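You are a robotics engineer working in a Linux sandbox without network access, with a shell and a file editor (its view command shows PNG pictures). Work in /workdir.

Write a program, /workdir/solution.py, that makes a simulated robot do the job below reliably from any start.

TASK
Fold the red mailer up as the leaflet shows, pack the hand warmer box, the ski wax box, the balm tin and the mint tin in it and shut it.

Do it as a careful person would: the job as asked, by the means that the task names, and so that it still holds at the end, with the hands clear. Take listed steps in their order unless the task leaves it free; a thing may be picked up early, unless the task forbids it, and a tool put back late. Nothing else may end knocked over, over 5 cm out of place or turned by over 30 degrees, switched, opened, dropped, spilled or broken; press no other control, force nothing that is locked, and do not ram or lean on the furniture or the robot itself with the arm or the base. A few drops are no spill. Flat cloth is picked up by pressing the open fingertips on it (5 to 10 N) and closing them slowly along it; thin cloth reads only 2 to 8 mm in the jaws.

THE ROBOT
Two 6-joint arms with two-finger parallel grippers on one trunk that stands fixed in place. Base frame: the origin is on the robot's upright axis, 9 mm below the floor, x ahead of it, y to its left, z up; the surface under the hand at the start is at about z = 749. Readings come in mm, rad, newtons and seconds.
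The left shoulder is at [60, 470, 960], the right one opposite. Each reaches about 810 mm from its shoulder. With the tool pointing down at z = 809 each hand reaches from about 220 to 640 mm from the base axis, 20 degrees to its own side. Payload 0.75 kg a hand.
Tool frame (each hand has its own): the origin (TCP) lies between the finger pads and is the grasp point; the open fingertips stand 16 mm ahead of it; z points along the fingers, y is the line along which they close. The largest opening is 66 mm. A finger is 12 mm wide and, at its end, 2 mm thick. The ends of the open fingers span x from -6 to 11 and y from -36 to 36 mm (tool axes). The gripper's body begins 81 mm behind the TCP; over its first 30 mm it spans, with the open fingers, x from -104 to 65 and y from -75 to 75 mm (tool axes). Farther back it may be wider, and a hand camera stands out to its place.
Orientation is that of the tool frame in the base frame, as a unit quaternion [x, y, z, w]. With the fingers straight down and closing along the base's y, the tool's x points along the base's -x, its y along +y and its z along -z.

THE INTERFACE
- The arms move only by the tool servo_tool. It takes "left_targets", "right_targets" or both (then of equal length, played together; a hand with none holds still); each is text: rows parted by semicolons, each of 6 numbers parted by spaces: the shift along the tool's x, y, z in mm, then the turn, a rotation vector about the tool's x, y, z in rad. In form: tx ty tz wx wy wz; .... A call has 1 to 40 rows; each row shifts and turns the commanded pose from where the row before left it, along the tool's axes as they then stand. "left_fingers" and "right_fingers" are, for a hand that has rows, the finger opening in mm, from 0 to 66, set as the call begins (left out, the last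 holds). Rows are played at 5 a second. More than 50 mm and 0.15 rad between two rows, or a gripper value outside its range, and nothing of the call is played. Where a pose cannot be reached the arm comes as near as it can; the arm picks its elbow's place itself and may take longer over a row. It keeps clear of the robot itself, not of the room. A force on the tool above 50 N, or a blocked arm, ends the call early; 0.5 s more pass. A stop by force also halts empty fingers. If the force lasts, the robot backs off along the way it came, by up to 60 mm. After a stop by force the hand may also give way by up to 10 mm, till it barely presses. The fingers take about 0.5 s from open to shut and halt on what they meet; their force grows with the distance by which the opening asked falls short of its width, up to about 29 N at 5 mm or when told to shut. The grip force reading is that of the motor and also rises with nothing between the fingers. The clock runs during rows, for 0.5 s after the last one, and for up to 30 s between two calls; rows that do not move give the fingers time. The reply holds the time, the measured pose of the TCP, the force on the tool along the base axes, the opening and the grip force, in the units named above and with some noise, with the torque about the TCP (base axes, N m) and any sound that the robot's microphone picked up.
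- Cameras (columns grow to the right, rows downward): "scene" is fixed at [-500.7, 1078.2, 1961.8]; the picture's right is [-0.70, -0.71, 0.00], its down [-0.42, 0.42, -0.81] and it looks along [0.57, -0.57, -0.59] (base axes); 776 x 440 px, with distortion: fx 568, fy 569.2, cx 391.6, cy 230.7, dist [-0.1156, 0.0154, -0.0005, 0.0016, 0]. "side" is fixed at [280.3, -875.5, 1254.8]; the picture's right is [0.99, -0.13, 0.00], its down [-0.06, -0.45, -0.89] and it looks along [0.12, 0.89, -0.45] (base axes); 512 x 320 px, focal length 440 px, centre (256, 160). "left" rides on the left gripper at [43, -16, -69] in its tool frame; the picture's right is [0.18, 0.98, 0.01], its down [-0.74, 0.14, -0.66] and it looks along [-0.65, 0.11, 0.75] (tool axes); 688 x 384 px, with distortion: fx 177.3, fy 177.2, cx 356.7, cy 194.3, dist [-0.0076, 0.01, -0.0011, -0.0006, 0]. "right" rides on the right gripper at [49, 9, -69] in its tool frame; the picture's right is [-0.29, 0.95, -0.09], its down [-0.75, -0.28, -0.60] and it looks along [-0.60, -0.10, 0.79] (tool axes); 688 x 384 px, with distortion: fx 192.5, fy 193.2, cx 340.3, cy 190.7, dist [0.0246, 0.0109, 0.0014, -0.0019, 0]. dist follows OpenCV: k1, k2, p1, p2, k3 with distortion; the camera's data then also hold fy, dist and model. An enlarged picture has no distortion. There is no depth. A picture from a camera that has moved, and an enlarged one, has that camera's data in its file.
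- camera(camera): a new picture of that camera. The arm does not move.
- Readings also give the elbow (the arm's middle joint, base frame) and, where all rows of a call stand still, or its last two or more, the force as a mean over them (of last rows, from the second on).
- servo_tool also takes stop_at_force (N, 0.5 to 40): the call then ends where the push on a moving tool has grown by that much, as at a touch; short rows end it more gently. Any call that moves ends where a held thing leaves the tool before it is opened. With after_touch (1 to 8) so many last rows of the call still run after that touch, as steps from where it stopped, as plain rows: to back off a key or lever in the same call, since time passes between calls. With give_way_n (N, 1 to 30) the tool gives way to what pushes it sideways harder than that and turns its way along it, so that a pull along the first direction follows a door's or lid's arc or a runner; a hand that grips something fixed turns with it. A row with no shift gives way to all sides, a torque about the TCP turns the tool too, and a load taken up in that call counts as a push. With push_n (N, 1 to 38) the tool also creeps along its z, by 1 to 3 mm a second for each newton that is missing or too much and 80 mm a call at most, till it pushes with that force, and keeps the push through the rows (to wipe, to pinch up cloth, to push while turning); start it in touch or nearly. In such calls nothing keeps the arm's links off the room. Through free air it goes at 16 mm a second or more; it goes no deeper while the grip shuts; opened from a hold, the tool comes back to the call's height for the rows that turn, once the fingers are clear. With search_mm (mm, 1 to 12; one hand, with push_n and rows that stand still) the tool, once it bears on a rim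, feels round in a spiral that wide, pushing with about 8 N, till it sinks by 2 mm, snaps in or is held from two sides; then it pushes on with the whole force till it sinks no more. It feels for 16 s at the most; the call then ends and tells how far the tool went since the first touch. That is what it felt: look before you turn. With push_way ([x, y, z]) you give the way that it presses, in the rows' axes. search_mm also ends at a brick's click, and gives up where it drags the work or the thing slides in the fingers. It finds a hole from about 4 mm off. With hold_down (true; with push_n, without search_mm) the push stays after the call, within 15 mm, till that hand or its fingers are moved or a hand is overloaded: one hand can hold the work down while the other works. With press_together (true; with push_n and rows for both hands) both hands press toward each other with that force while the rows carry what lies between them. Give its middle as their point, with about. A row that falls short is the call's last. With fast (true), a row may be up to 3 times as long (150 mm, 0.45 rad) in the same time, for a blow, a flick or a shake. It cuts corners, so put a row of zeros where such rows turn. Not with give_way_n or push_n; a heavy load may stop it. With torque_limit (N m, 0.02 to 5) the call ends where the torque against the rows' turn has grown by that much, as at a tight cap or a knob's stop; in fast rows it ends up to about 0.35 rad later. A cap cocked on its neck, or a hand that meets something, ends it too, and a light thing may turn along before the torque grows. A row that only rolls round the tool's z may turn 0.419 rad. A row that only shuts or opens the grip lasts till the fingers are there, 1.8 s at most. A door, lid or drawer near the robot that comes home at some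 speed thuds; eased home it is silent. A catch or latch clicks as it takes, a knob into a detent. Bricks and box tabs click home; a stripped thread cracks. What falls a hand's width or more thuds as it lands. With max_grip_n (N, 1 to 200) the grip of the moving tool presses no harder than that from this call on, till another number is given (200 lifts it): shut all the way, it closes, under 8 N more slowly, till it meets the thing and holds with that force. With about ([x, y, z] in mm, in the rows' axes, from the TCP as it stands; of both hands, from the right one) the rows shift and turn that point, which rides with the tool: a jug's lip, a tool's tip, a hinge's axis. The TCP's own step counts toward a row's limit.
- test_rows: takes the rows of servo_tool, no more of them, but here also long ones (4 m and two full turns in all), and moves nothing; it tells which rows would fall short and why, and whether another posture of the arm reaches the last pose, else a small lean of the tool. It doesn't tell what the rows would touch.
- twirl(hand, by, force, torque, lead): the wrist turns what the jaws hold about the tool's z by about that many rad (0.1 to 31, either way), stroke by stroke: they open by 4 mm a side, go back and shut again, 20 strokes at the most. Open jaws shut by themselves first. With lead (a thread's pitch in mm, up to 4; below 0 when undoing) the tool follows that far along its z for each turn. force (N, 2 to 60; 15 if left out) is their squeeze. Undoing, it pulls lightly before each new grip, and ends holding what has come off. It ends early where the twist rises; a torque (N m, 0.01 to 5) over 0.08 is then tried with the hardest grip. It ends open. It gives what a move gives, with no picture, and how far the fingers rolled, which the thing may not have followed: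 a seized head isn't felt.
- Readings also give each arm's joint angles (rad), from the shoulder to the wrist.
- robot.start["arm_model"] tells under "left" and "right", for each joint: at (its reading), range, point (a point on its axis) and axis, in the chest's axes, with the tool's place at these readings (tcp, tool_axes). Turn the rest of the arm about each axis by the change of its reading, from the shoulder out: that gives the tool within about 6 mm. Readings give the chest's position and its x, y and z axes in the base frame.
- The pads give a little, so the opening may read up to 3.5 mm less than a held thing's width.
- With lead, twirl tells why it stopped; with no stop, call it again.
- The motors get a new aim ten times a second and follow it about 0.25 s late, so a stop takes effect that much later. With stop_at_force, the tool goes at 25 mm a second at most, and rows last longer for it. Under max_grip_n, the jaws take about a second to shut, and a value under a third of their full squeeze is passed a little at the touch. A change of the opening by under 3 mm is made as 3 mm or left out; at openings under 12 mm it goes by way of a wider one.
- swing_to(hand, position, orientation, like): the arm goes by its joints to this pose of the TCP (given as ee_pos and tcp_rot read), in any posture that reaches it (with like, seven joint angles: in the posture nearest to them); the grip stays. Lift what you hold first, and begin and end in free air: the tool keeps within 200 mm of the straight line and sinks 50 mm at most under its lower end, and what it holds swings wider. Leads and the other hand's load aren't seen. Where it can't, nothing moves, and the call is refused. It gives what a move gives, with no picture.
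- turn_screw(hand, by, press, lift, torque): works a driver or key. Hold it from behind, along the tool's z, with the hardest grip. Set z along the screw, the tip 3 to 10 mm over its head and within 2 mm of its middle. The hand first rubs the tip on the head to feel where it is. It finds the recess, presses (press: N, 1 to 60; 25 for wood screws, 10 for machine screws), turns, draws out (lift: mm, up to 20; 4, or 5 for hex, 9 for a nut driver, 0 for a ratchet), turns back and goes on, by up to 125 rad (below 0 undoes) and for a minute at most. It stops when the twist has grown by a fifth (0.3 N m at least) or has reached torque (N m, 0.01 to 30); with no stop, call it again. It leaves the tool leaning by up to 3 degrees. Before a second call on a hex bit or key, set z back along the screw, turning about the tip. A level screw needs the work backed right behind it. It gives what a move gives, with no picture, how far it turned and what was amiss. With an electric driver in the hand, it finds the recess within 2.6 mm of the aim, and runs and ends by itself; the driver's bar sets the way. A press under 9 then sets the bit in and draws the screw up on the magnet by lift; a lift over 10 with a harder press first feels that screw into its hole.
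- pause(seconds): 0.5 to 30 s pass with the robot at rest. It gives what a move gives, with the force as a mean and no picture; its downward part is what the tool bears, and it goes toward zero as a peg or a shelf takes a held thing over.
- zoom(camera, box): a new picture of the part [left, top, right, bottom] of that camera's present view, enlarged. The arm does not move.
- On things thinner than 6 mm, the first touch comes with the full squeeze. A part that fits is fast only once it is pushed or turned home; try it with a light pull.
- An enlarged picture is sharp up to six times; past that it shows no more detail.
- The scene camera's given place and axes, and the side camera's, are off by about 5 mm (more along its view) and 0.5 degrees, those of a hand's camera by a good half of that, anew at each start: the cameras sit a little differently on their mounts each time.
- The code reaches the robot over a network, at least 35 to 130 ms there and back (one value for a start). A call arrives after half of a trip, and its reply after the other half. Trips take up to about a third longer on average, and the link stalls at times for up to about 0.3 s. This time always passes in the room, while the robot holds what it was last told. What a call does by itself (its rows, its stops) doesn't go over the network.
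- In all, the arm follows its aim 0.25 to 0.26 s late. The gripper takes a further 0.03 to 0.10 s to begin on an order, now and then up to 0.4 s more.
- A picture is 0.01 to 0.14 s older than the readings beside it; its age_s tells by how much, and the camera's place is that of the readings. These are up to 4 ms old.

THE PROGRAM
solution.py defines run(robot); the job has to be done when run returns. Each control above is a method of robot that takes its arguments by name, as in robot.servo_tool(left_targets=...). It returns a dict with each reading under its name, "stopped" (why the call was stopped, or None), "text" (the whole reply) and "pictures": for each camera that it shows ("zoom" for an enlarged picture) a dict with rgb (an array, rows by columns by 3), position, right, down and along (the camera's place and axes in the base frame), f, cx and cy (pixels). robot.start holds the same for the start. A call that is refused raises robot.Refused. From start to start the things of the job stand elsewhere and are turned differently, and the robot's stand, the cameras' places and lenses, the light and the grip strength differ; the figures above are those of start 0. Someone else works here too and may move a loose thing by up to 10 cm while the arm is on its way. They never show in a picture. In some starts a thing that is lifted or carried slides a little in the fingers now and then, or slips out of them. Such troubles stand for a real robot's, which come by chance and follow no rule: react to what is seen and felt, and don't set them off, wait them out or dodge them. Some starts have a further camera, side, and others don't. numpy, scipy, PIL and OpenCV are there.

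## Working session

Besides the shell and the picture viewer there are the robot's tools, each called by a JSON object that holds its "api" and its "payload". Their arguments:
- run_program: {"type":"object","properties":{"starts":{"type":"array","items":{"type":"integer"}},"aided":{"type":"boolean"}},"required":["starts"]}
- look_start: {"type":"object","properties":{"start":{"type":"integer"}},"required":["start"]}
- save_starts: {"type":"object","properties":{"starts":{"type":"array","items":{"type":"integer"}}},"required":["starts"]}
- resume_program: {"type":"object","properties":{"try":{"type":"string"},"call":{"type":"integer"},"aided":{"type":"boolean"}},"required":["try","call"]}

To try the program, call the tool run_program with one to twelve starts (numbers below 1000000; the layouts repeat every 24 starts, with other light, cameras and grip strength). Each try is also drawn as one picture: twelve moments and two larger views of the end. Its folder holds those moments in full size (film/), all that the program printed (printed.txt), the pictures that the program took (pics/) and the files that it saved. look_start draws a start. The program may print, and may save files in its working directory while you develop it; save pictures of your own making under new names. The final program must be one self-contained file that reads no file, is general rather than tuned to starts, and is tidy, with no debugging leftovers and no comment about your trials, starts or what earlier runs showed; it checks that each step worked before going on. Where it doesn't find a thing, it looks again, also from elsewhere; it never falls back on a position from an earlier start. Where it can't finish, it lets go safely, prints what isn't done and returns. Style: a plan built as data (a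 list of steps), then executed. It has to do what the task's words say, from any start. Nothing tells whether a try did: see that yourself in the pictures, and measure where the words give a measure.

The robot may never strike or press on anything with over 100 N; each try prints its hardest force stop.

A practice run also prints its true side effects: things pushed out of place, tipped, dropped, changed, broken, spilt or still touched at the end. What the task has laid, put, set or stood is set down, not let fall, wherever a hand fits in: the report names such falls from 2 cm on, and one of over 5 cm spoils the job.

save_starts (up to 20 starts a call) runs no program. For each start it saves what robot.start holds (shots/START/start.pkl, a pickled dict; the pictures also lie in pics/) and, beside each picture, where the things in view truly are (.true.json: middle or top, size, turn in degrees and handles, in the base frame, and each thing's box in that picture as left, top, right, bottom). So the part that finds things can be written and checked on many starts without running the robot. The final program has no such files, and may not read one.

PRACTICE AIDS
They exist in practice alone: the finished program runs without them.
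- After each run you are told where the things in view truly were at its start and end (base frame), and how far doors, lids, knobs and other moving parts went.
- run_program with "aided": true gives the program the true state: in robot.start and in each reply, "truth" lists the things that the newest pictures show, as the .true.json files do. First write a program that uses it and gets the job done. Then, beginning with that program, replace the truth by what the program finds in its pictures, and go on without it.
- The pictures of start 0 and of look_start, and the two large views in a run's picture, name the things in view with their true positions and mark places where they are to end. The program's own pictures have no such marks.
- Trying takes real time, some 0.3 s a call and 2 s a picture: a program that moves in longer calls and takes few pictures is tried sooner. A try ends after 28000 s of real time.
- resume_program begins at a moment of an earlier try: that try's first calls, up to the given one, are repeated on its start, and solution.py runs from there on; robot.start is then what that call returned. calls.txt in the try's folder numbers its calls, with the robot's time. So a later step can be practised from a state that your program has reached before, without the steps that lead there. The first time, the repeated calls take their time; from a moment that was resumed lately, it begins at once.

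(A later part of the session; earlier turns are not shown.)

```bash
cd /workdir && ls && cat src/*.py
```

```text
__pycache__
exp
l.sh
last
mk.sh
pics
runs
shots
solution.py
src
start0
tools
import math

import cv2
import numpy as np
from scipy.spatial.transform import Rotation

HANDS = ("left", "right")
SIDE = {"left": 1.0, "right": -1.0}
OTHER = {"left": "right", "right": "left"}
EX, EY, EZ = np.eye(3)


# ---------------------------------------------------------------- poses

def vec(*a):
    return np.array(a, float)


def unit(v):
    v = np.asarray(v, float)
    return v / np.linalg.norm(v)


def rot(w):
    """Rotation matrix of a rotation vector."""
    return cv2.Rodrigues(np.asarray(w, float))[0]


def rotvec(R):
    return Rotation.from_matrix(R).as_rotvec()


def turn(axis, degrees):
    return rot(unit(axis) * math.radians(degrees))


def pose(R=None, p=(0, 0, 0)):
    T = np.eye(4)
    if R is not None:
        T[:3, :3] = R
    T[:3, 3] = p
    return T


def inv(T):
    return pose(T[:3, :3].T, -T[:3, :3].T @ T[:3, 3])


def apply(T, p):
    return np.asarray(p, float) @ T[:3, :3].T + T[:3, 3]


def blend(A, B, s):
    return pose(A[:3, :3] @ rot(s * rotvec(A[:3, :3].T @ B[:3, :3])), A[:3, 3] + s * (B[:3, 3] - A[:3, 3]))


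def wrap(a):
    return (a + math.pi) % (2 * math.pi) - math.pi


# ---------------------------------------------------------------- arm kinematics
# Joint angles here are those of the right arm; the left arm reads three of them with the other sign.

UPPER_ARM, FOREARM, WRIST_TO_TCP = (59.55, 300.0), 300.0, 199.8
JOINT_LOW = vec(-3.05, -1.81, 0.035, -3.05, -1.83, -3.05)
JOINT_HIGH = vec(3.05, 1.22, 3.10, 3.05, 2.19, 3.05)


def shoulder(hand):
    return vec(60, 470 * SIDE[hand], 960)


def read_joints(hand, reply):
    q = np.array(reply[hand + "_joint angles"], float)[[0, 1, 3, 4, 5, 6]]
    s = -SIDE[hand]
    return q * vec(s, 1, 1, s, 1, s)


def links(hand, q):
    """The frames of the six joints and, last, of the tool."""
    offsets = ((0, 0, 0), (0, 0, 0), (UPPER_ARM[0], 0, UPPER_ARM[1]), (0, 0, 200), (0, 0, FOREARM - 200), (0, 0, 0))
    T, out = pose(p=shoulder(hand)), []
    for axis, angle, offset in zip((EZ, EY, EY, EZ, EY, EZ), q, offsets):
        T = T @ pose(rot(axis * angle), offset)
        out.append(T)
    return out + [T @ pose(p=(0, 0, WRIST_TO_TCP))]


def forward(hand, q):
    return links(hand, q)[-1]


def joints_for(hand, T):
    """Joint angles (elbow up, wrist bent down) for a tool pose, and the reach to spare in mm."""
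    w = T[:3, 3] - WRIST_TO_TCP * T[:3, 2] - shoulder(hand)
    a, b, d = math.hypot(*UPPER_ARM), FOREARM, np.linalg.norm(w)
    spare, d = a + b - d, min(max(d, 30.0), a + b - 1e-3)
    slope = math.atan2(math.hypot(w[0], w[1]), w[2])
    upper = slope - math.acos((a * a + d * d - b * b) / (2 * a * d))
    fore = slope + math.acos((b * b + d * d - a * a) / (2 * b * d))
    q0, q1 = math.atan2(w[1], w[0]), upper - math.atan2(*UPPER_ARM)
    M = (rot(EZ * q0) @ rot(EY * fore)).T @ T[:3, :3]
    q = vec(q0, q1, fore - q1, math.atan2(M[1, 2], M[0, 2]), math.acos(np.clip(M[2, 2], -1, 1)),
            math.atan2(M[2, 1], -M[2, 0]))
    return q, spare
# ---------------------------------------------------------------- the mailer and the hands as shapes
# Mailer frame: origin on the table under the middle of the floor panel, x along the floor, y toward the lid.

CARD = 2.8


def mailer_panels():
    """name -> (parent, point on the crease, crease axis, outline on the flat blank)."""
    def both(half):
        return half + [(-x, y) for x, y in reversed(half)]

    ear = [(90, 54.3), (132.5, 54.3), (136.5, 58.5), (136.5, 91), (112, 105), (90, 106.5)]
    wing = [(82, 111.5), (90, 112.5), (98, 116.5), (106, 122), (116, 132), (125, 145), (130.7, 153), (130.7, 185),
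            (82, 201.5)]
    panels = {
        "floor": (None, (0, 0), EX, both([(93.3, -51.5), (93.3, 51.5)])),
        "front": ("floor", (0, -51.5), -EX, both([(90, -108.7), (90, -51.5)])),
        "back": ("floor", (0, 51.5), EX, both([(90, 51.5), (90, 109.4)])),
        "lid": ("back", (0, 109.4), EX, both([(82, 109.4), (82, 208.5)])),
        "tuck": ("lid", (0, 208.5), EX, both([(77.3, 208.5), (77.3, 237), (75.5, 246), (70.5, 253), (63, 258),
                                              (54.5, 259.7)])),
    }
    for tag, s in (("+", 1), ("-", -1)):
        for name, parent, x, outline in (
                ("outer", "floor", 93.3, [(93.3, -52.6), (151.3, -52.6), (151.3, 52.6), (93.3, 52.6)]),
                ("top", "outer" + tag, 151.3, [(151.3, -48.5), (158.1, -48.3), (158.1, 48.3), (151.3, 48.5)]),
                ("inner", "top" + tag, 158.1, [(158.1, -48.3), (213.2, -45.6), (213.2, 45.6), (158.1, 48.3)]),
                ("front ear", "front", 90, [(x, -y) for x, y in reversed(ear)]),
                ("back ear", "back", 90, ear),
                ("wing", "lid", 82, wing)):
            panels[name + tag] = (parent, (s * x, 0), -s * EY, [(s * u, v) for u, v in outline[::s]])
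    return {name: (parent, vec(*at, CARD / 2), axis, np.array(outline, float))
            for name, (parent, at, axis, outline) in panels.items()}


PANELS = mailer_panels()
CREASES = [name for name in PANELS if name != "floor"]


def panel_poses(folds):
    """For crease angles in degrees: what carries each panel from the flat blank to its place."""
    poses = {"floor": np.eye(4)}
    for name in CREASES:
        parent, at, axis, _ = PANELS[name]
        R = rot(axis * math.radians(folds.get(name, 0.0)))
        poses[name] = poses[parent] @ pose(R, at - R @ at)
    return poses


def inside_by(outline, points):
    """How far 2-D points lie inside a convex anticlockwise outline (below 0: outside)."""
    along = np.roll(outline, -1, 0) - outline
    inward = np.c_[-along[:, 1], along[:, 0]] / np.linalg.norm(along, axis=1)[:, None]
    return (points @ inward.T - (outline * inward).sum(1)).min(-1)


TIP = vec(2.5, 0, 15.5)


def block(xs, ys, zs):
    return np.array([(x, y, z) for x in xs for y in ys for z in zs], float)


def hand_hulls(opening):
    """Corner points of the convex pieces of a gripper, in the tool frame."""
    hulls = []
    for s in (1, -1):
        sections = ((0, 6, 0, 2), (56, 27, 2, 25), (66, 27, 3, 27), (97, 20, 4, 27))
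        hulls.append(np.array([TIP + (w * half, s * (opening / 2 + y), -up)
                               for up, half, near, far in sections for w in (1, -1) for y in (near, far)]))
    return hulls + [block((-22, 26), (-75, 75), (-81, -108)), block((-30, 40), (-25, 25), (-100, -200)),
                    block((38, 66), (-28, 28), (-60, -92)), block((-106, -62), (-24, 24), (-88, -140))]
# ---------------------------------------------------------------- moving the arms

class Trouble(Exception):
    """A step did not work."""


STIFFNESS = vec(55, 240, 280, 80, 120, 15) * 1e3     # of the joints, N mm / rad
MASSES = ((1, (10, 0, 200), 0.8), (2, (0, 0, 105), 0.32), (3, (0, 0, 51), 0.41), (4, (0, 0, 46), 0.115),
          (5, (-10, 0, 115), 0.6))


class Arm:
    """One arm: its readings, its command, and the errors between readings and the true pose."""

    def __init__(self, hand, reply):
        self.hand = hand
        self.zero = np.zeros(6)      # true joint angles less the read ones
        self.shift = np.zeros(3)     # true place of the shoulder less the nominal one
        self.bias = np.zeros((2, 6))  # what this arm adds to the usual trail, moving down / up in angle
        self.read(reply)
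        self.command = forward(hand, self.q)
        self.way = np.zeros(6)
        self.aim = self.q.copy()
        self.lean = np.zeros(6)
        self.opening = self.width

    def read(self, reply):
        self.q = read_joints(self.hand, reply)
        self.width = reply[self.hand + "_gripper_width"]
        self.force = np.array(reply[self.hand + "_force"], float)

    def true_pose(self, q=None):
        return pose(p=self.shift) @ forward(self.hand, (self.q if q is None else q) + self.zero)

    def readings_for(self, T):
        return joints_for(self.hand, pose(p=-self.shift) @ T)[0] - self.zero

    def trail(self, q):
        """Reading less command: weight pulls each joint down, and friction leaves it behind."""
        frames = links(self.hand, q)
        load = np.zeros(6)
        for k, middle, mass in MASSES:
            p = apply(frames[k], middle)
            load[:k + 1] += [T[:3, a] @ np.cross(p - T[:3, 3], -EZ * mass * 9.81e-3)
                             for T, a in zip(frames[:k + 1], (2, 1, 1, 2, 1, 2))]
        sag = vec(0, 0.3, 0, 0, 0, 0) + vec(0, 0.145, 0.12, 0.7, 0.4, 0) * load
        lag = vec(0.13, 0.62 + 0.075 * abs(load[1]), 0.35, 0.17, 0.2, 0.17)
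        return np.radians(sag - self.way * lag) + np.where(self.way > 0, self.bias[1], self.bias[0])

    def give(self, q, push):
        """How far each joint gives when the fingertips push with this force."""
        frames = links(self.hand, q + self.zero)
        tip = apply(frames[-1], TIP)
        return np.array([T[:3, k] @ np.cross(tip - T[:3, 3], push)
                         for T, k in zip(frames, (2, 1, 1, 2, 1, 2))]) / STIFFNESS

    def rows(self, aims, push=(0, 0, 0)):
        """Servo rows that bring the readings along these joint angles, each joint led by its trail."""
        rows, at, order = [], self.q.copy(), joints_for(self.hand, self.command)[0] - self.lean
        for aim in aims:
            moving = np.abs(aim - at) > 0.0012
            self.way[moving] = np.sign(aim - at)[moving]
            at[moving] = aim[moving]
            order[moving] = (aim - self.trail(aim))[moving]
            self.lean = self.give(aim, push)
            step = inv(self.command) @ forward(self.hand, order + self.lean)
            row = np.r_[step[:3, 3], rotvec(step[:3, :3])]
            row = np.round(row / max(1, np.linalg.norm(row[:3]) / 49.5, np.linalg.norm(row[3:]) / 0.149), 5)
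            self.command = self.command @ pose(rot(row[3:]), row[:3])
            rows.append(" ".join("%.5f" % x for x in row))
        self.aim = aims[-1]
        return ";".join(rows)
```

```bash
cd /workdir && cat exp/lib0.py exp/lib1.py exp/e7.py exp/e8.py exp/e9.py; cat mk.sh l.sh; ls runs tools exp
```

```text
import pickle
from PIL import Image
np.set_printoptions(precision=1,suppress=True,linewidth=200)
NAMES={'front wall':'front','back wall':'back','lid':'lid','tuck flap':'tuck'}
for a,b in (('left','-'),('right','+')):
    for c,d in (('outer wall','outer'),('wall top','top'),('inner wall','inner'),('front ear','front ear'),('back ear','back ear'),('lid wing','wing')): NAMES[a+' '+c]=d+b
CAL={14:{'left':([-0.87,0.12,-0.31,1.06,-0.9,-.39],[-.27,1.4,-.18,.24]),'right':([.28,.08,-.18,-.37,-.37,-.84],[-.26,-.77,-.83,-.63])}}
CAMS={'scene': {'position': [157.3, 726.9, 1506.8], 'right': [-0.9119, -0.4105, 0.0], 'down': [-0.2776, 0.6168, -0.7365], 'along': [0.3023, -0.6716, -0.6764], 'f': 508.4, 'cx': 386.0, 'cy': 214.2}, 'side': {'position': [-41.3, 1223.5, 1169.7], 'right': [-0.9194, -0.3933, 0.0], 'down': [-0.0932, 0.2179, -0.9715], 'along': [0.3821, -0.8932, -0.237], 'f': 439.6, 'cx': 256.0, 'cy': 160.0}}
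class X:
    def __init__(s,robot):
        s.r=robot;s.arms={h:Arm(h,robot.start) for h in HANDS};s.f={};s.data=[];s.log=open('log.txt','w',buffering=1);s.truth(robot.start)
        for h in HANDS:
            dq,b=CAL[14][h];a=s.arms[h];a.zero=np.radians(dq);a.zero[0]+=np.radians(b[3])
            a.shift=np.array(b[:3])+(turn(EZ,b[3])-np.eye(3))@(shoulder(h)-vec(357,6,733))
    def truth(s,r):
        s.t=r.get('time_s',0);s.fresh=set()
        for t in r['truth']:
            if t['name']=='red mailer': s.M=pose(turn(EZ,t['yaw']),(*t['centre'][:2],733.6));s.m=(t['centre'],t['yaw'],t['tilt'])
            elif 'now' in t: s.f[NAMES[t['name'][11:]]]=t['now'];s.fresh.add(NAMES[t['name'][11:]])
    def say(s,*a): print(*a,file=s.log)
    def sync(s,h,T=None):
        a=s.arms[h];T=a.command if T is None else T
        r=s.r.swing_to(hand=h,position=T[:3,3].tolist(),orientation=Rotation.from_matrix(T[:3,:3]).as_quat().tolist());a.command=T;q=a.q.copy();a.read(r)
        0 and s.say('sync',h,r['time_s']-s.t,np.degrees(a.q-q))
    def play(s,paths,push=(0,0,0),**kw):
        n=max(len(p) for p in paths.values())
        for i in range(0,n,38):
            a={h+'_targets':s.arms[h].rows((list(p)+[p[-1]]*n)[:n][i:i+38],s.M0[:3,:3]@push)+';0 0 0 0 0 0' for h,p in paths.items()}
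            r=s.r.servo_tool(**a,**kw)
            for h in HANDS: s.arms[h].read(r)
            s.truth(r)
            if r['stopped']:
                for h in paths: s.arms[h].command=forward(h,s.arms[h].q);s.arms[h].lean*=0
            ex=[l for l in r['text'].split('\n') if not l.startswith(('left_','right_','time_s','chest','left joints','right joints','stops so'))]
            if ex: s.say('TEXT',ex)
            s.last=r;print(r['stopped'],r['text'],file=open('text.txt','a'))
            for h in paths:
                s.data.append((h,joints_for(h,s.arms[h].command)[0],s.arms[h].q,s.arms[h].way.copy(),r[h+'_force'],r[h+'_ft_torque']))
                if h+' hand out of reach' in r['text']: raise Trouble('reach')
    def go(s,h,T,step=25,settle=0,tag=None,w=None,**kw):
        a=s.arms[h];Ts=T if isinstance(T,list) else [T];qs=[];qa=a.aim
        for T in Ts:
            A=a.true_pose(qa);qb=a.readings_for(T)
            if joints_for(h,T)[1]<3: s.say('REACH',joints_for(h,T)[1])
            n=max(1,int(np.ceil(max(np.linalg.norm(T[:3,3]-A[:3,3])/step,np.abs(qb-qa)[3:].sum()/0.13+np.abs(qb-qa)[:3].sum()/0.25))))
            for i in range(n):
                u=(i+1)/n;Q=a.true_pose(qa+(qb-qa)*u);Q[:3,3]+=apply(A,TIP)*(1-u)+apply(T,TIP)*u-apply(Q,TIP);qs.append(a.readings_for(Q))
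            qa=qb
        for q in qs:
            H=apply(forward(h,q),np.vstack(hand_hulls(66)[2:]));c=np.maximum(H[:,0]-178,H[:,2]-845).min()
            if c<-8: raise Trouble('platform %s %s'%(c,tag))
        if w is not None: kw[h+'_fingers']=w
        s.play({h:qs},**kw)
        for k in range(settle):
            e=a.q-a.aim
            if np.linalg.norm(apply(a.true_pose(),TIP)-apply(T,TIP))<1: break
            for j in range(6): a.bias[int(a.way[j]>0),j]+=e[j]*.3
            s.play({h:[a.aim]})
        if tag is not None: s.show(h,tag)
    def show(s,h,tag):
        a=s.arms[h];p=apply(inv(s.M0)@a.true_pose(),s.pt);d=apply(inv(s.M0)@a.true_pose(a.aim),s.pt)
        s.say(tag,h[0],int(s.t),p,'e',p-d,'F',a.force.round(0),'w',a.width,s.last[h+'_grasp_force'],'M',(inv(s.M0)@s.M)[:2,3].round(0),s.m[1:],' '.join('%s%s=%.0f'%(k,'' if k in s.fresh else '?',v) for k,v in s.f.items() if abs(v)>=1))
    def tool(s,h,p,z=(0,0,-1),x=(0,-1,0),pt=TIP):
        s.pt=pt;z=unit(z);y=unit(np.cross(z,x));R=np.c_[np.cross(y,z),y,z]
        return s.M0@pose(R,np.array(p,float)-R@pt)
    def snap(s,name,p=(0,0,40),r=170,cams=('scene',)):
        for cam in cams:
            c=CAMS[cam];d=apply(s.M0,p)-c['position'];z=d@c['along'];u=d@c['right']/z*c['f']+c['cx'];v=d@c['down']/z*c['f']+c['cy'];k=r/z*c['f']
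            Image.fromarray(s.r.zoom(camera=cam,box=[max(0,int(u-k)),max(0,int(v-k*.6)),int(u+k),int(v+k*.6)])['pictures']['zoom']['rgb']).save(f's_{name}_{cam}.png')
def crank(s,R,name,hinge,d,Lp,side,grip,top=42,press=8):
    s.M0=s.M.copy();d=vec(*d,0);hinge=vec(*hinge,0);x=np.cross(EZ,d)*side
    sg=np.sign(np.cross(-EZ,x)@d)
    def T(a,h,w):
        t=math.radians(a);return s.tool(R,hinge+d*3+EZ*(CARD+h+2*max(0,math.sin(t))),-d*math.sin(t)-EZ*math.cos(t),x,pt=TIP+(0,sg*w/2,0))
    w=min(66,Lp+10);P=(0,0,-press)
    s.go(R,[T(-2.2,90,w),T(-2.2,10,w)],w=w)
    s.go(R,T(-2.2,0,w),step=3)
    s.go(R,T(-2.2,0,w),push=P,tag=name+' press')
    s.go(R,[T(-2.2,0,w)]*3,push=P,w=0,max_grip_n=grip,tag='shut')
    w=s.arms[R].width;s.M0=s.M.copy()
    s.go(R,[T(a,0,w) for a in np.linspace(5,top,7)],push=P,tag='top');s.snap(name,hinge,r=160,cams=('side','scene'))
    s.go(R,[T(top,0,w)]*3,w=66,tag='open')
    s.go(R,[T(top,10,w),T(10,90,w)],tag='up')
def drag(s,h,p,to,yaw=None):
    s.M0=s.M.copy();kw=dict(z=(-.2*np.sign(p[0]),0.15,-1),x=(1,0.7*SIDE[h],0))
    kw['x']=(kw['z'][0],kw['z'][1],0) if h=='left' else (-kw['z'][0],-kw['z'][1],0)
    s.go(h,[s.tool(h,(*p,80),**kw),s.tool(h,(*p,15),**kw)],w=66)
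    s.go(h,s.tool(h,(*p,4.5),**kw),step=5);s.go(h,s.tool(h,(*p,4.5),**kw),push=(0,0,-5))
    A=s.M.copy();B=pose(turn(EZ,yaw),(*to,A[2,3]));P=[]
    for u in np.linspace(0,1,7)[1:]: s.M0=blend(A,B,u);P.append(s.tool(h,(*p,4.5),**kw))
    s.go(h,P,push=(0,0,-5),step=8,tag='drag')
    s.go(h,s.tool(h,(*p,80),**kw),tag='up');s.M0=s.M.copy()
def run(robot):
    s=X(robot);s.M0=s.M.copy();L,R=HANDS
    s.sync(L);s.sync(R)
    s.go(L,s.tool(L,(-260,0,160),(.4,0,-1),x=(-1,0,0)),w=66)
    d=vec(0,1,0);hinge=vec(45,-51.5,1.4);x=np.cross(EZ,d)*-1
    def P(b,r,t=None,dy=0):
        t=math.radians(b-90 if t is None else t);b=math.radians(b)
        return s.tool(R,hinge-d*r*math.cos(b)+EZ*r*math.sin(b)+EY*dy,-d*math.sin(t)-EZ*math.cos(t),x)
    for a,n in ((135,1),(135,2),(135,6),(148,1)):
        s.M0=s.M.copy();b=s.f['front'];t=max(b-90,-40);r=40 if b<35 else 25
        A=P(b,r,t)
        s.go(R,[pose(p=(0,0,70))@A@pose(p=(0,0,r-62)),A@pose(p=(0,0,r-62)),A],w=30,step=12,tag='at')
        b=max(b,50)
        s.go(R,[P(b,r)]*3,w=0,max_grip_n=200,tag='shut')
        dy=325-s.M[0,3]
        s.go(R,[P(c,r,dy=dy*u) for c,u in zip(np.linspace(b,a,8),np.linspace(0,1,8))],tag='fold%d'%a)
        for k in range(n): s.truth(robot.pause(seconds=30))
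        s.show(R,'held')
        s.go(R,[P(c,r,dy=dy) for c in np.linspace(a,max(50,a-45),4)],tag='back')
        A=P(max(50,a-45),r,dy=dy)
        s.go(R,[A]*2,w=40)
        s.go(R,[A@pose(p=(0,0,r-62)),pose(p=(0,0,20))@A@pose(p=(0,0,r-62))],tag='rel')
        s.sync(R)
def run(robot):
    s=X(robot);s.M0=s.M.copy();L,R=HANDS
    s.sync(L);s.sync(R)
    s.go(L,s.tool(L,(-260,0,160),(.4,0,-1),x=(-1,0,0)),w=66)
    d=vec(0,1,0);hinge=vec(45,-51.5,1.4);x=np.cross(EZ,d)*-1
    def P(b,r,t=None,dy=0):
        t=math.radians(b-90 if t is None else t);b=math.radians(b)
        return s.tool(R,hinge-d*r*math.cos(b)+EZ*r*math.sin(b)+EY*dy,-d*math.sin(t)-EZ*math.cos(t),x)
    A=P(85,25)
    s.go(R,[A@pose(p=(0,0,-50)),A],w=30,step=12,tag='at')
    s.go(R,[A]*3,w=0,max_grip_n=200,tag='shut')
    for b in (50,):
        s.go(R,[P(c,25,dy=(85-c)*1.8) for c in np.linspace(85,b,5)],tag='opened')
        A=P(72,25,dy=63);s.go(R,[P(60,25,dy=63),A]);s.go(R,[A]*2,w=50);s.go(R,A@pose(p=(0,0,-60)),tag='rel')
    s.M0=s.M.copy();s.go(R,s.tool(R,(106,20,110),x=(1,0,0)))
    crank(s,R,'back',(107,50),(0,-1),55,1,9,42,12)
    s.snap('b',(0,60,50),r=200,cams=('side','scene'))
def run(robot):
    s=X(robot);s.M0=np.eye(4);L,R=HANDS;out=[]
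    s.sync(L);c=CAMS['side'];al=np.array(c['along']);p=np.array(c['position'])+al*600;print(c,p)
    dn=np.array(c['down']);ri=np.array(c['right'])
    for z,x,w in ((dn,ri,66),(dn,al,66),(dn,al,0),(dn,-al,30)):
        s.go(L,s.tool(L,p+z*110,z,x),w=w);s.go(L,s.tool(L,p+z*110,z,x))
        for k,m in ((140,100),(65,45)):
            d=p+z*(110-m)-c['position'];zz=d@al;u=d@ri/zz*c['f']+c['cx'];v=d@dn/zz*c['f']+c['cy'];r=k/zz*c['f']
            out.append((s.arms[L].true_pose(),s.arms[L].width,robot.zoom(camera='side',box=[int(u-r*1.6),int(v-r),int(u+r*1.6),int(v+r)])['pictures']['zoom']))
    pickle.dump(out,open('d.pkl','wb'))
#!/bin/bash
cd /workdir; for f in src/*.py "$@"; do cat $f; printf '\n\n'; done > solution.py; python3 -m py_compile solution.py
cd /workdir; d=$(ls -d runs/* | tail -1); ln -sfn $d last; echo $d
exp:
e1.py
e2.py
e3.py
e4.py
e5.py
e6.py
e7.py
e8.py
e9.py
lib0.py
lib1.py

runs:
002_start6
004_start6
005_start5
006_start5
007_start5
008_start10
008_start14
009_start14
010_start14
011_start14
012_start14
013_start14
014_start10
014_start14
014_start5
014_start6
015_start14
016_start14
017_start14
018_start14
019_start14
020_start14
021_start14
022_start14
023_start14
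024_start14

tools:
cal1.py
cal2.py
db.py
db2.py
mont.py
```

View /workdir/start0/pics/000_scene.png

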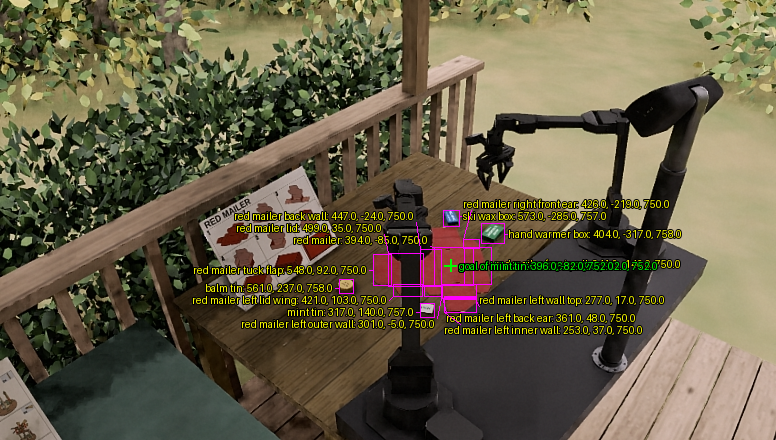

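```bash
cd /workdir && ls pics runs/002_start6 runs/002_start6/pics runs/004_start6 runs/024_start14 runs/021_start14; cat tools/cal1.py tools/cal2.py
```

```text
pics:

runs/002_start6:
calls.txt
film
film.png
pics
printed.txt
solution.py
z0.png
z1.png
z2.png
z3.png
z4.png
z5.png
z6.png
z7.png

runs/002_start6/pics:
000_left.json
000_left.png
000_right.json
000_right.png
000_scene.json
000_scene.png
000_side.json
000_side.png
001_zoom.json
001_zoom.png
002_zoom.json
002_zoom.png
003_zoom.json
003_zoom.png
004_zoom.json
004_zoom.png
005_zoom.json
005_zoom.png
006_zoom.json
006_zoom.png
007_zoom.json
007_zoom.png
008_zoom.json
008_zoom.png

runs/004_start6:
calls.txt
film
film.png
leaf.png
pics
printed.txt
solution.py

runs/021_start14:
calls.txt
film
film.png
log.txt
pics
printed.txt
s_120_side.png
solution.py
text.txt

runs/024_start14:
calls.txt
film
film.png
log.txt
pics
printed.txt
s_b_scene.png
s_b_side.png
s_back_scene.png
s_back_side.png
solution.py
text.txt
import pickle,sys,glob
sys.path.insert(0,'/workdir')
from solution import *
from scipy.ndimage import map_coordinates
from scipy.optimize import least_squares
def campose(c): 
    R=np.array([c['right'],c['down'],c['along']]).T;u,_,v=np.linalg.svd(R);return pose(u@v,c['position'])
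def proj(c,P):
    z=np.maximum(P[...,2],1e-3);x=P[...,0]/z;y=P[...,1]/z
    k1,k2,p1,p2,k3=c.get('dist',[0]*5);r=np.minimum(x*x+y*y,9);g=1+k1*r+k2*r*r
    return np.stack([(x*g+2*p1*x*y+p2*(r+2*x*x))*c['f']+c['cx']-.5,(y*g+p1*(r+2*y*y)+2*p2*x*y)*c.get('fy',c['f'])+c['cy']-.5],-1)
pts=[];nrm=[]
for n,(par,at,ax,o) in PANELS.items():
    for a,b in zip(o,np.roll(o,-1,0)):
        L=np.linalg.norm(b-a);t=(b-a)/L;nn=vec(t[1],-t[0])
        for s in np.arange(2,L-1.9,3):
            p=a+t*s
            if max(inside_by(PANELS[m][3],np.array([p+nn*d for d in (1,3,6)])).max() for m in PANELS if m!=n)<-.5:
                pts.append([*p,CARD]);nrm.append([*nn,0])
pts=np.array(pts);nrm=np.array(nrm)
def fit(c,rgb,C,M,T,dbg=None):
    f=rgb.astype(np.float32)
    red=cv2.GaussianBlur(np.clip(f[...,0]-1.6*f[...,1],0,None),(0,0),.7)
    mask=np.zeros(red.shape,np.uint8)
    for h in hand_hulls(66)[:2]:
        h=np.vstack([h[:4]*(1-s)+h[4:8]*s for s in np.linspace(0,1.2,8)])
        P=apply(inv(C)@T,h);P=P[P[:,2]>3]
        cv2.fillConvexPoly(mask,cv2.convexHull(np.clip(proj(c,P),-3000,3000).astype(np.int32)),1)
    mask=cv2.dilate(mask,np.ones((19,19),np.uint8))
    X=inv(C)@M;X0=X.copy();x=np.zeros(6)
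    for rng in (35,30,25,20,14,10,7,5,4,3,3):
        P=apply(X,pts);uv=proj(c,P);tan=proj(c,apply(X,pts+.5*np.cross(EZ,nrm)))-uv;out=proj(c,apply(X,pts+.5*nrm))-uv
        n=np.c_[tan[:,1],-tan[:,0]];n/=np.linalg.norm(n,axis=1)[:,None]+1e-9;n*=np.sign((n*out).sum(1))[:,None]
        ok=(P[:,2]>20)&(uv[:,0]>4)&(uv[:,0]<red.shape[1]-5)&(uv[:,1]>4)&(uv[:,1]<red.shape[0]-5)&(np.hypot(P[:,0],P[:,1])<2.4*P[:,2])
        i=np.where(ok)[0];s=np.arange(-rng,rng+.01,.5)
        S=uv[i,None]+s[None,:,None]*n[i,None]
        V=map_coordinates(red,[S[...,1],S[...,0]],order=1,mode='nearest');K=map_coordinates(mask,[S[...,1],S[...,0]],order=0,mode='nearest')
        G=(V[:,:-2]-V[:,2:])*(K[:,1:-1]==0);k=np.clip(G.argmax(1),1,G.shape[1]-2);a=np.arange(len(i))
        g0,g1,g2=G[a,k-1],G[a,k],G[a,k+1]
        d=s[k+1]+.5*np.clip((g2-g0)/(2*(2*g1-g0-g2)+1e-6),-1,1)
        good=(g1>5)&(g0>0)&(g2>0);i=i[good];d=d[good]
        if len(i)<20: return None
        J=np.stack([((proj(c,apply(pose(rot(e[3:]*1e-4),e[:3]*1e-2),P[i]))-uv[i])*n[i]).sum(1) for e in np.eye(6)],1)/vec(1e-2,1e-2,1e-2,1e-4,1e-4,1e-4)
        dx=np.zeros(6);Pr=np.diag(1/vec(12,12,12,.07,.07,.07)**2)
        for it in range(6):
            w=1/(1+((d-J@dx)/(rng/6))**2)/(rng/2)**2
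            H=J.T@(J*w[:,None])+Pr
            dx=np.linalg.solve(H,J.T@(w*d)-Pr@x)
        X=pose(rot(dx[3:]),dx[:3])@X;D=X@inv(X0);x=np.r_[D[:3,3],rotvec(D[:3,:3])]
    res=d-J@dx
    if dbg is not None:
        im=rgb[...,::-1].copy();im[mask>0]//=2
        for u in proj(c,apply(X0,pts))[ok]: cv2.circle(im,tuple(np.clip(u,-999,999).astype(int)),1,(255,255,0),-1)
        for u in uv[i]: cv2.circle(im,tuple(np.round(u).astype(int)),1,(0,255,0),-1)
        dbg.append(im)
    inl=np.abs(res)<1
    return M@inv(X),np.median(np.abs(res)),inl.sum(),np.sqrt(np.diag(np.linalg.inv(H))),(pts[i][inl],(uv[i]+d[:,None]*n[i])[inl],n[i][inl])
if __name__=='__main__':
  from tools.mont import mont
  for s in (10,14):
    m,data,pics,st=pickle.load(open(f'runs/008_start{s}/cal.pkl','rb'))
    files=[f for f in sorted(glob.glob(f'runs/008_start{s}/pics/*.png')) if '/000_' not in f]
    M=pose(turn(EZ,m['yaw']),(*m['centre'][:2],m['centre'][2]-1.4))
    dbg=[];out=[]
    for f,(k,c) in zip(files,pics):
        h,qs,r=data[k];T=rd(r,h);C=campose(c)
        o=fit(c,cv2.imread(f)[...,::-1],C,M,T,dbg)
        if o is None: continue
        Tt=o[0]@inv(C)@T
        out.append((h,k,c,o))
        if len(out)%12==0: print(h[0],np.round(apply(Tt,TIP)-apply(T,TIP),1),np.round(np.degrees(rotvec(Tt[:3,:3]@T[:3,:3].T)),1),round(o[1],2),o[2],np.round(o[3][:3],1),np.round(np.degrees(joints_for(h,Tt)[0]-read_joints(h,r)),1),np.round((inv(T)@C)[:3,3],1))
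    pickle.dump(out,open(f'/tmp/fit{s}.pkl','wb'))
  mont(dbg[::20],3,'/tmp/m.png',560)
import sys
sys.path.insert(0,'/workdir');sys.path.insert(0,'/workdir/tools')
from cal1 import *
np.set_printoptions(precision=2,suppress=True,linewidth=200)
def tw(x): return pose(rot(np.radians(x[3:6])),x[:3])
def grav(h,q):
    L=links(h,q);ms=[(1,(10,0,200),.8),(2,(0,0,105),.32),(3,(0,0,51),.41),(4,(0,0,46),.115),(5,(-10,0,115),.6)]
    t=np.zeros(6)
    for k,p,m in ms:
        P=apply(L[k],p)
        for j in range(k+1):
            ax=L[j][:3,:3]@(EZ,EY,EY,EZ,EY,EZ)[j];t[j]+=ax@np.cross(P-L[j][:3,3],-EZ*9.81*m)/1000
    return t
for s in (10,14):
  m,data,pics,st=pickle.load(open(f'runs/008_start{s}/cal.pkl','rb'))
  M=pose(turn(EZ,m['yaw']),(*m['centre'][:2],m['centre'][2]-1.4))
  for h in HANDS:
    obs=[]
    for hh,k,c,o in pickle.load(open(f'/tmp/fit{s}.pkl','rb')):
        if hh==h and o[2]>90 and o[1]<.32 and o[3][:3].max()<3:
            r=data[k][2];q=read_joints(h,r);qp=read_joints(h,data[k-1][2])
            obs.append(dict(c=c,C=campose(c),T=forward(h,q),q=q,e=o[4],Ct=o[0],sd=o[3],g=grav(h,q),dirn=np.tanh((q-qp)/.004)))
    ms=[inv(o['T'])@o['C'] for o in obs]
    Mo=pose(Rotation.from_matrix([a[:3,:3] for a in ms]).mean().as_matrix(),np.mean([a[:3,3] for a in ms],0))
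    for o in obs: o['q2']=joints_for(h,o['C']@inv(Mo))[0]
    print(s,h,len(obs),'q2-q',np.degrees(np.std([o['q2']-o['q'] for o in obs],0)))
    def cam(x,o):
        S=pose(p=M[:3,3])
        return S@tw(x[12:18])@inv(S)@forward(h,o['q2']+np.radians(x[6:12]+x[18:24]*o['g']+x[24:30]*o['dirn']+x[30:36]*np.tanh(o['g']/.03)))@tw(x[:6])@Mo
    for name,idx in (('tool',[*range(6),12,13,14,17]),('tool+q',[*range(11),12,13,14,17]),('+flex',[*range(11),12,13,14,17,19,20,21,22]),('+dir',[*range(11),12,13,14,17,19,20,21,22,*range(24,30)]),('+lash',[*range(11),12,13,14,17,19,20,21,22,33,34,35])):
        sig=np.r_[[10]*6,[3]*6,[.5]*6,[3]*18]
        def f(y):
            x=np.zeros(36);x[idx]=y
            return np.concatenate([((proj(o['c'],apply(inv(cam(x,o))@M,o['e'][0][::3]))-o['e'][1][::3])*o['e'][2][::3]).sum(1) for o in obs]+[y/sig[idx]])
        r=least_squares(f,np.zeros(len(idx)));r=least_squares(f,r.x,loss='soft_l1',f_scale=.5)
        x=np.zeros(36);x[idx]=r.x
        e=np.array([apply(cam(x,o)@inv(Mo),TIP)-apply(o['Ct']@inv(Mo),TIP) for o in obs if o['sd'][:3].max()<1.0])
        print('  ',name,'px %.2f'%np.median(np.abs(r.fun)),'tip rms',np.sqrt((e**2).mean(0)),r.x)
```

View /workdir/runs/004_start6/leaf.png

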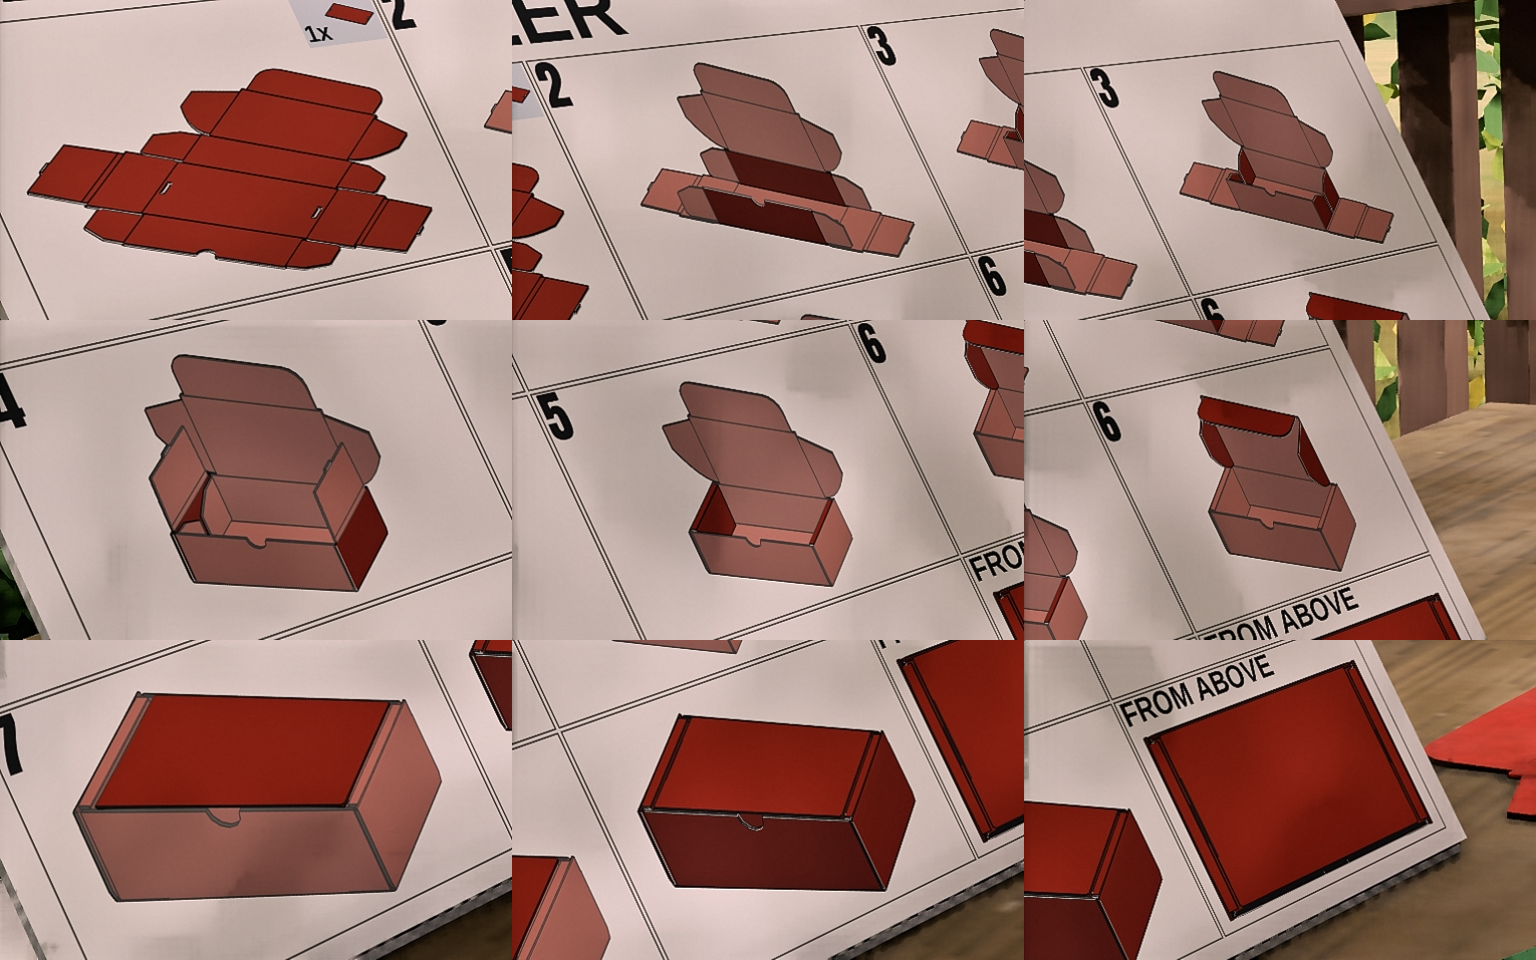

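View /workdir/runs/024_start14/s_back_side.png

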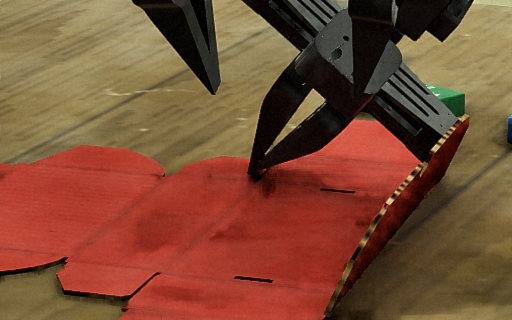

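```bash
cd /workdir && sed -i 's/al\*600/al*950/' exp/e9.py && ./mk.sh exp/lib0.py exp/e9.py
```

```text
(no output)
```

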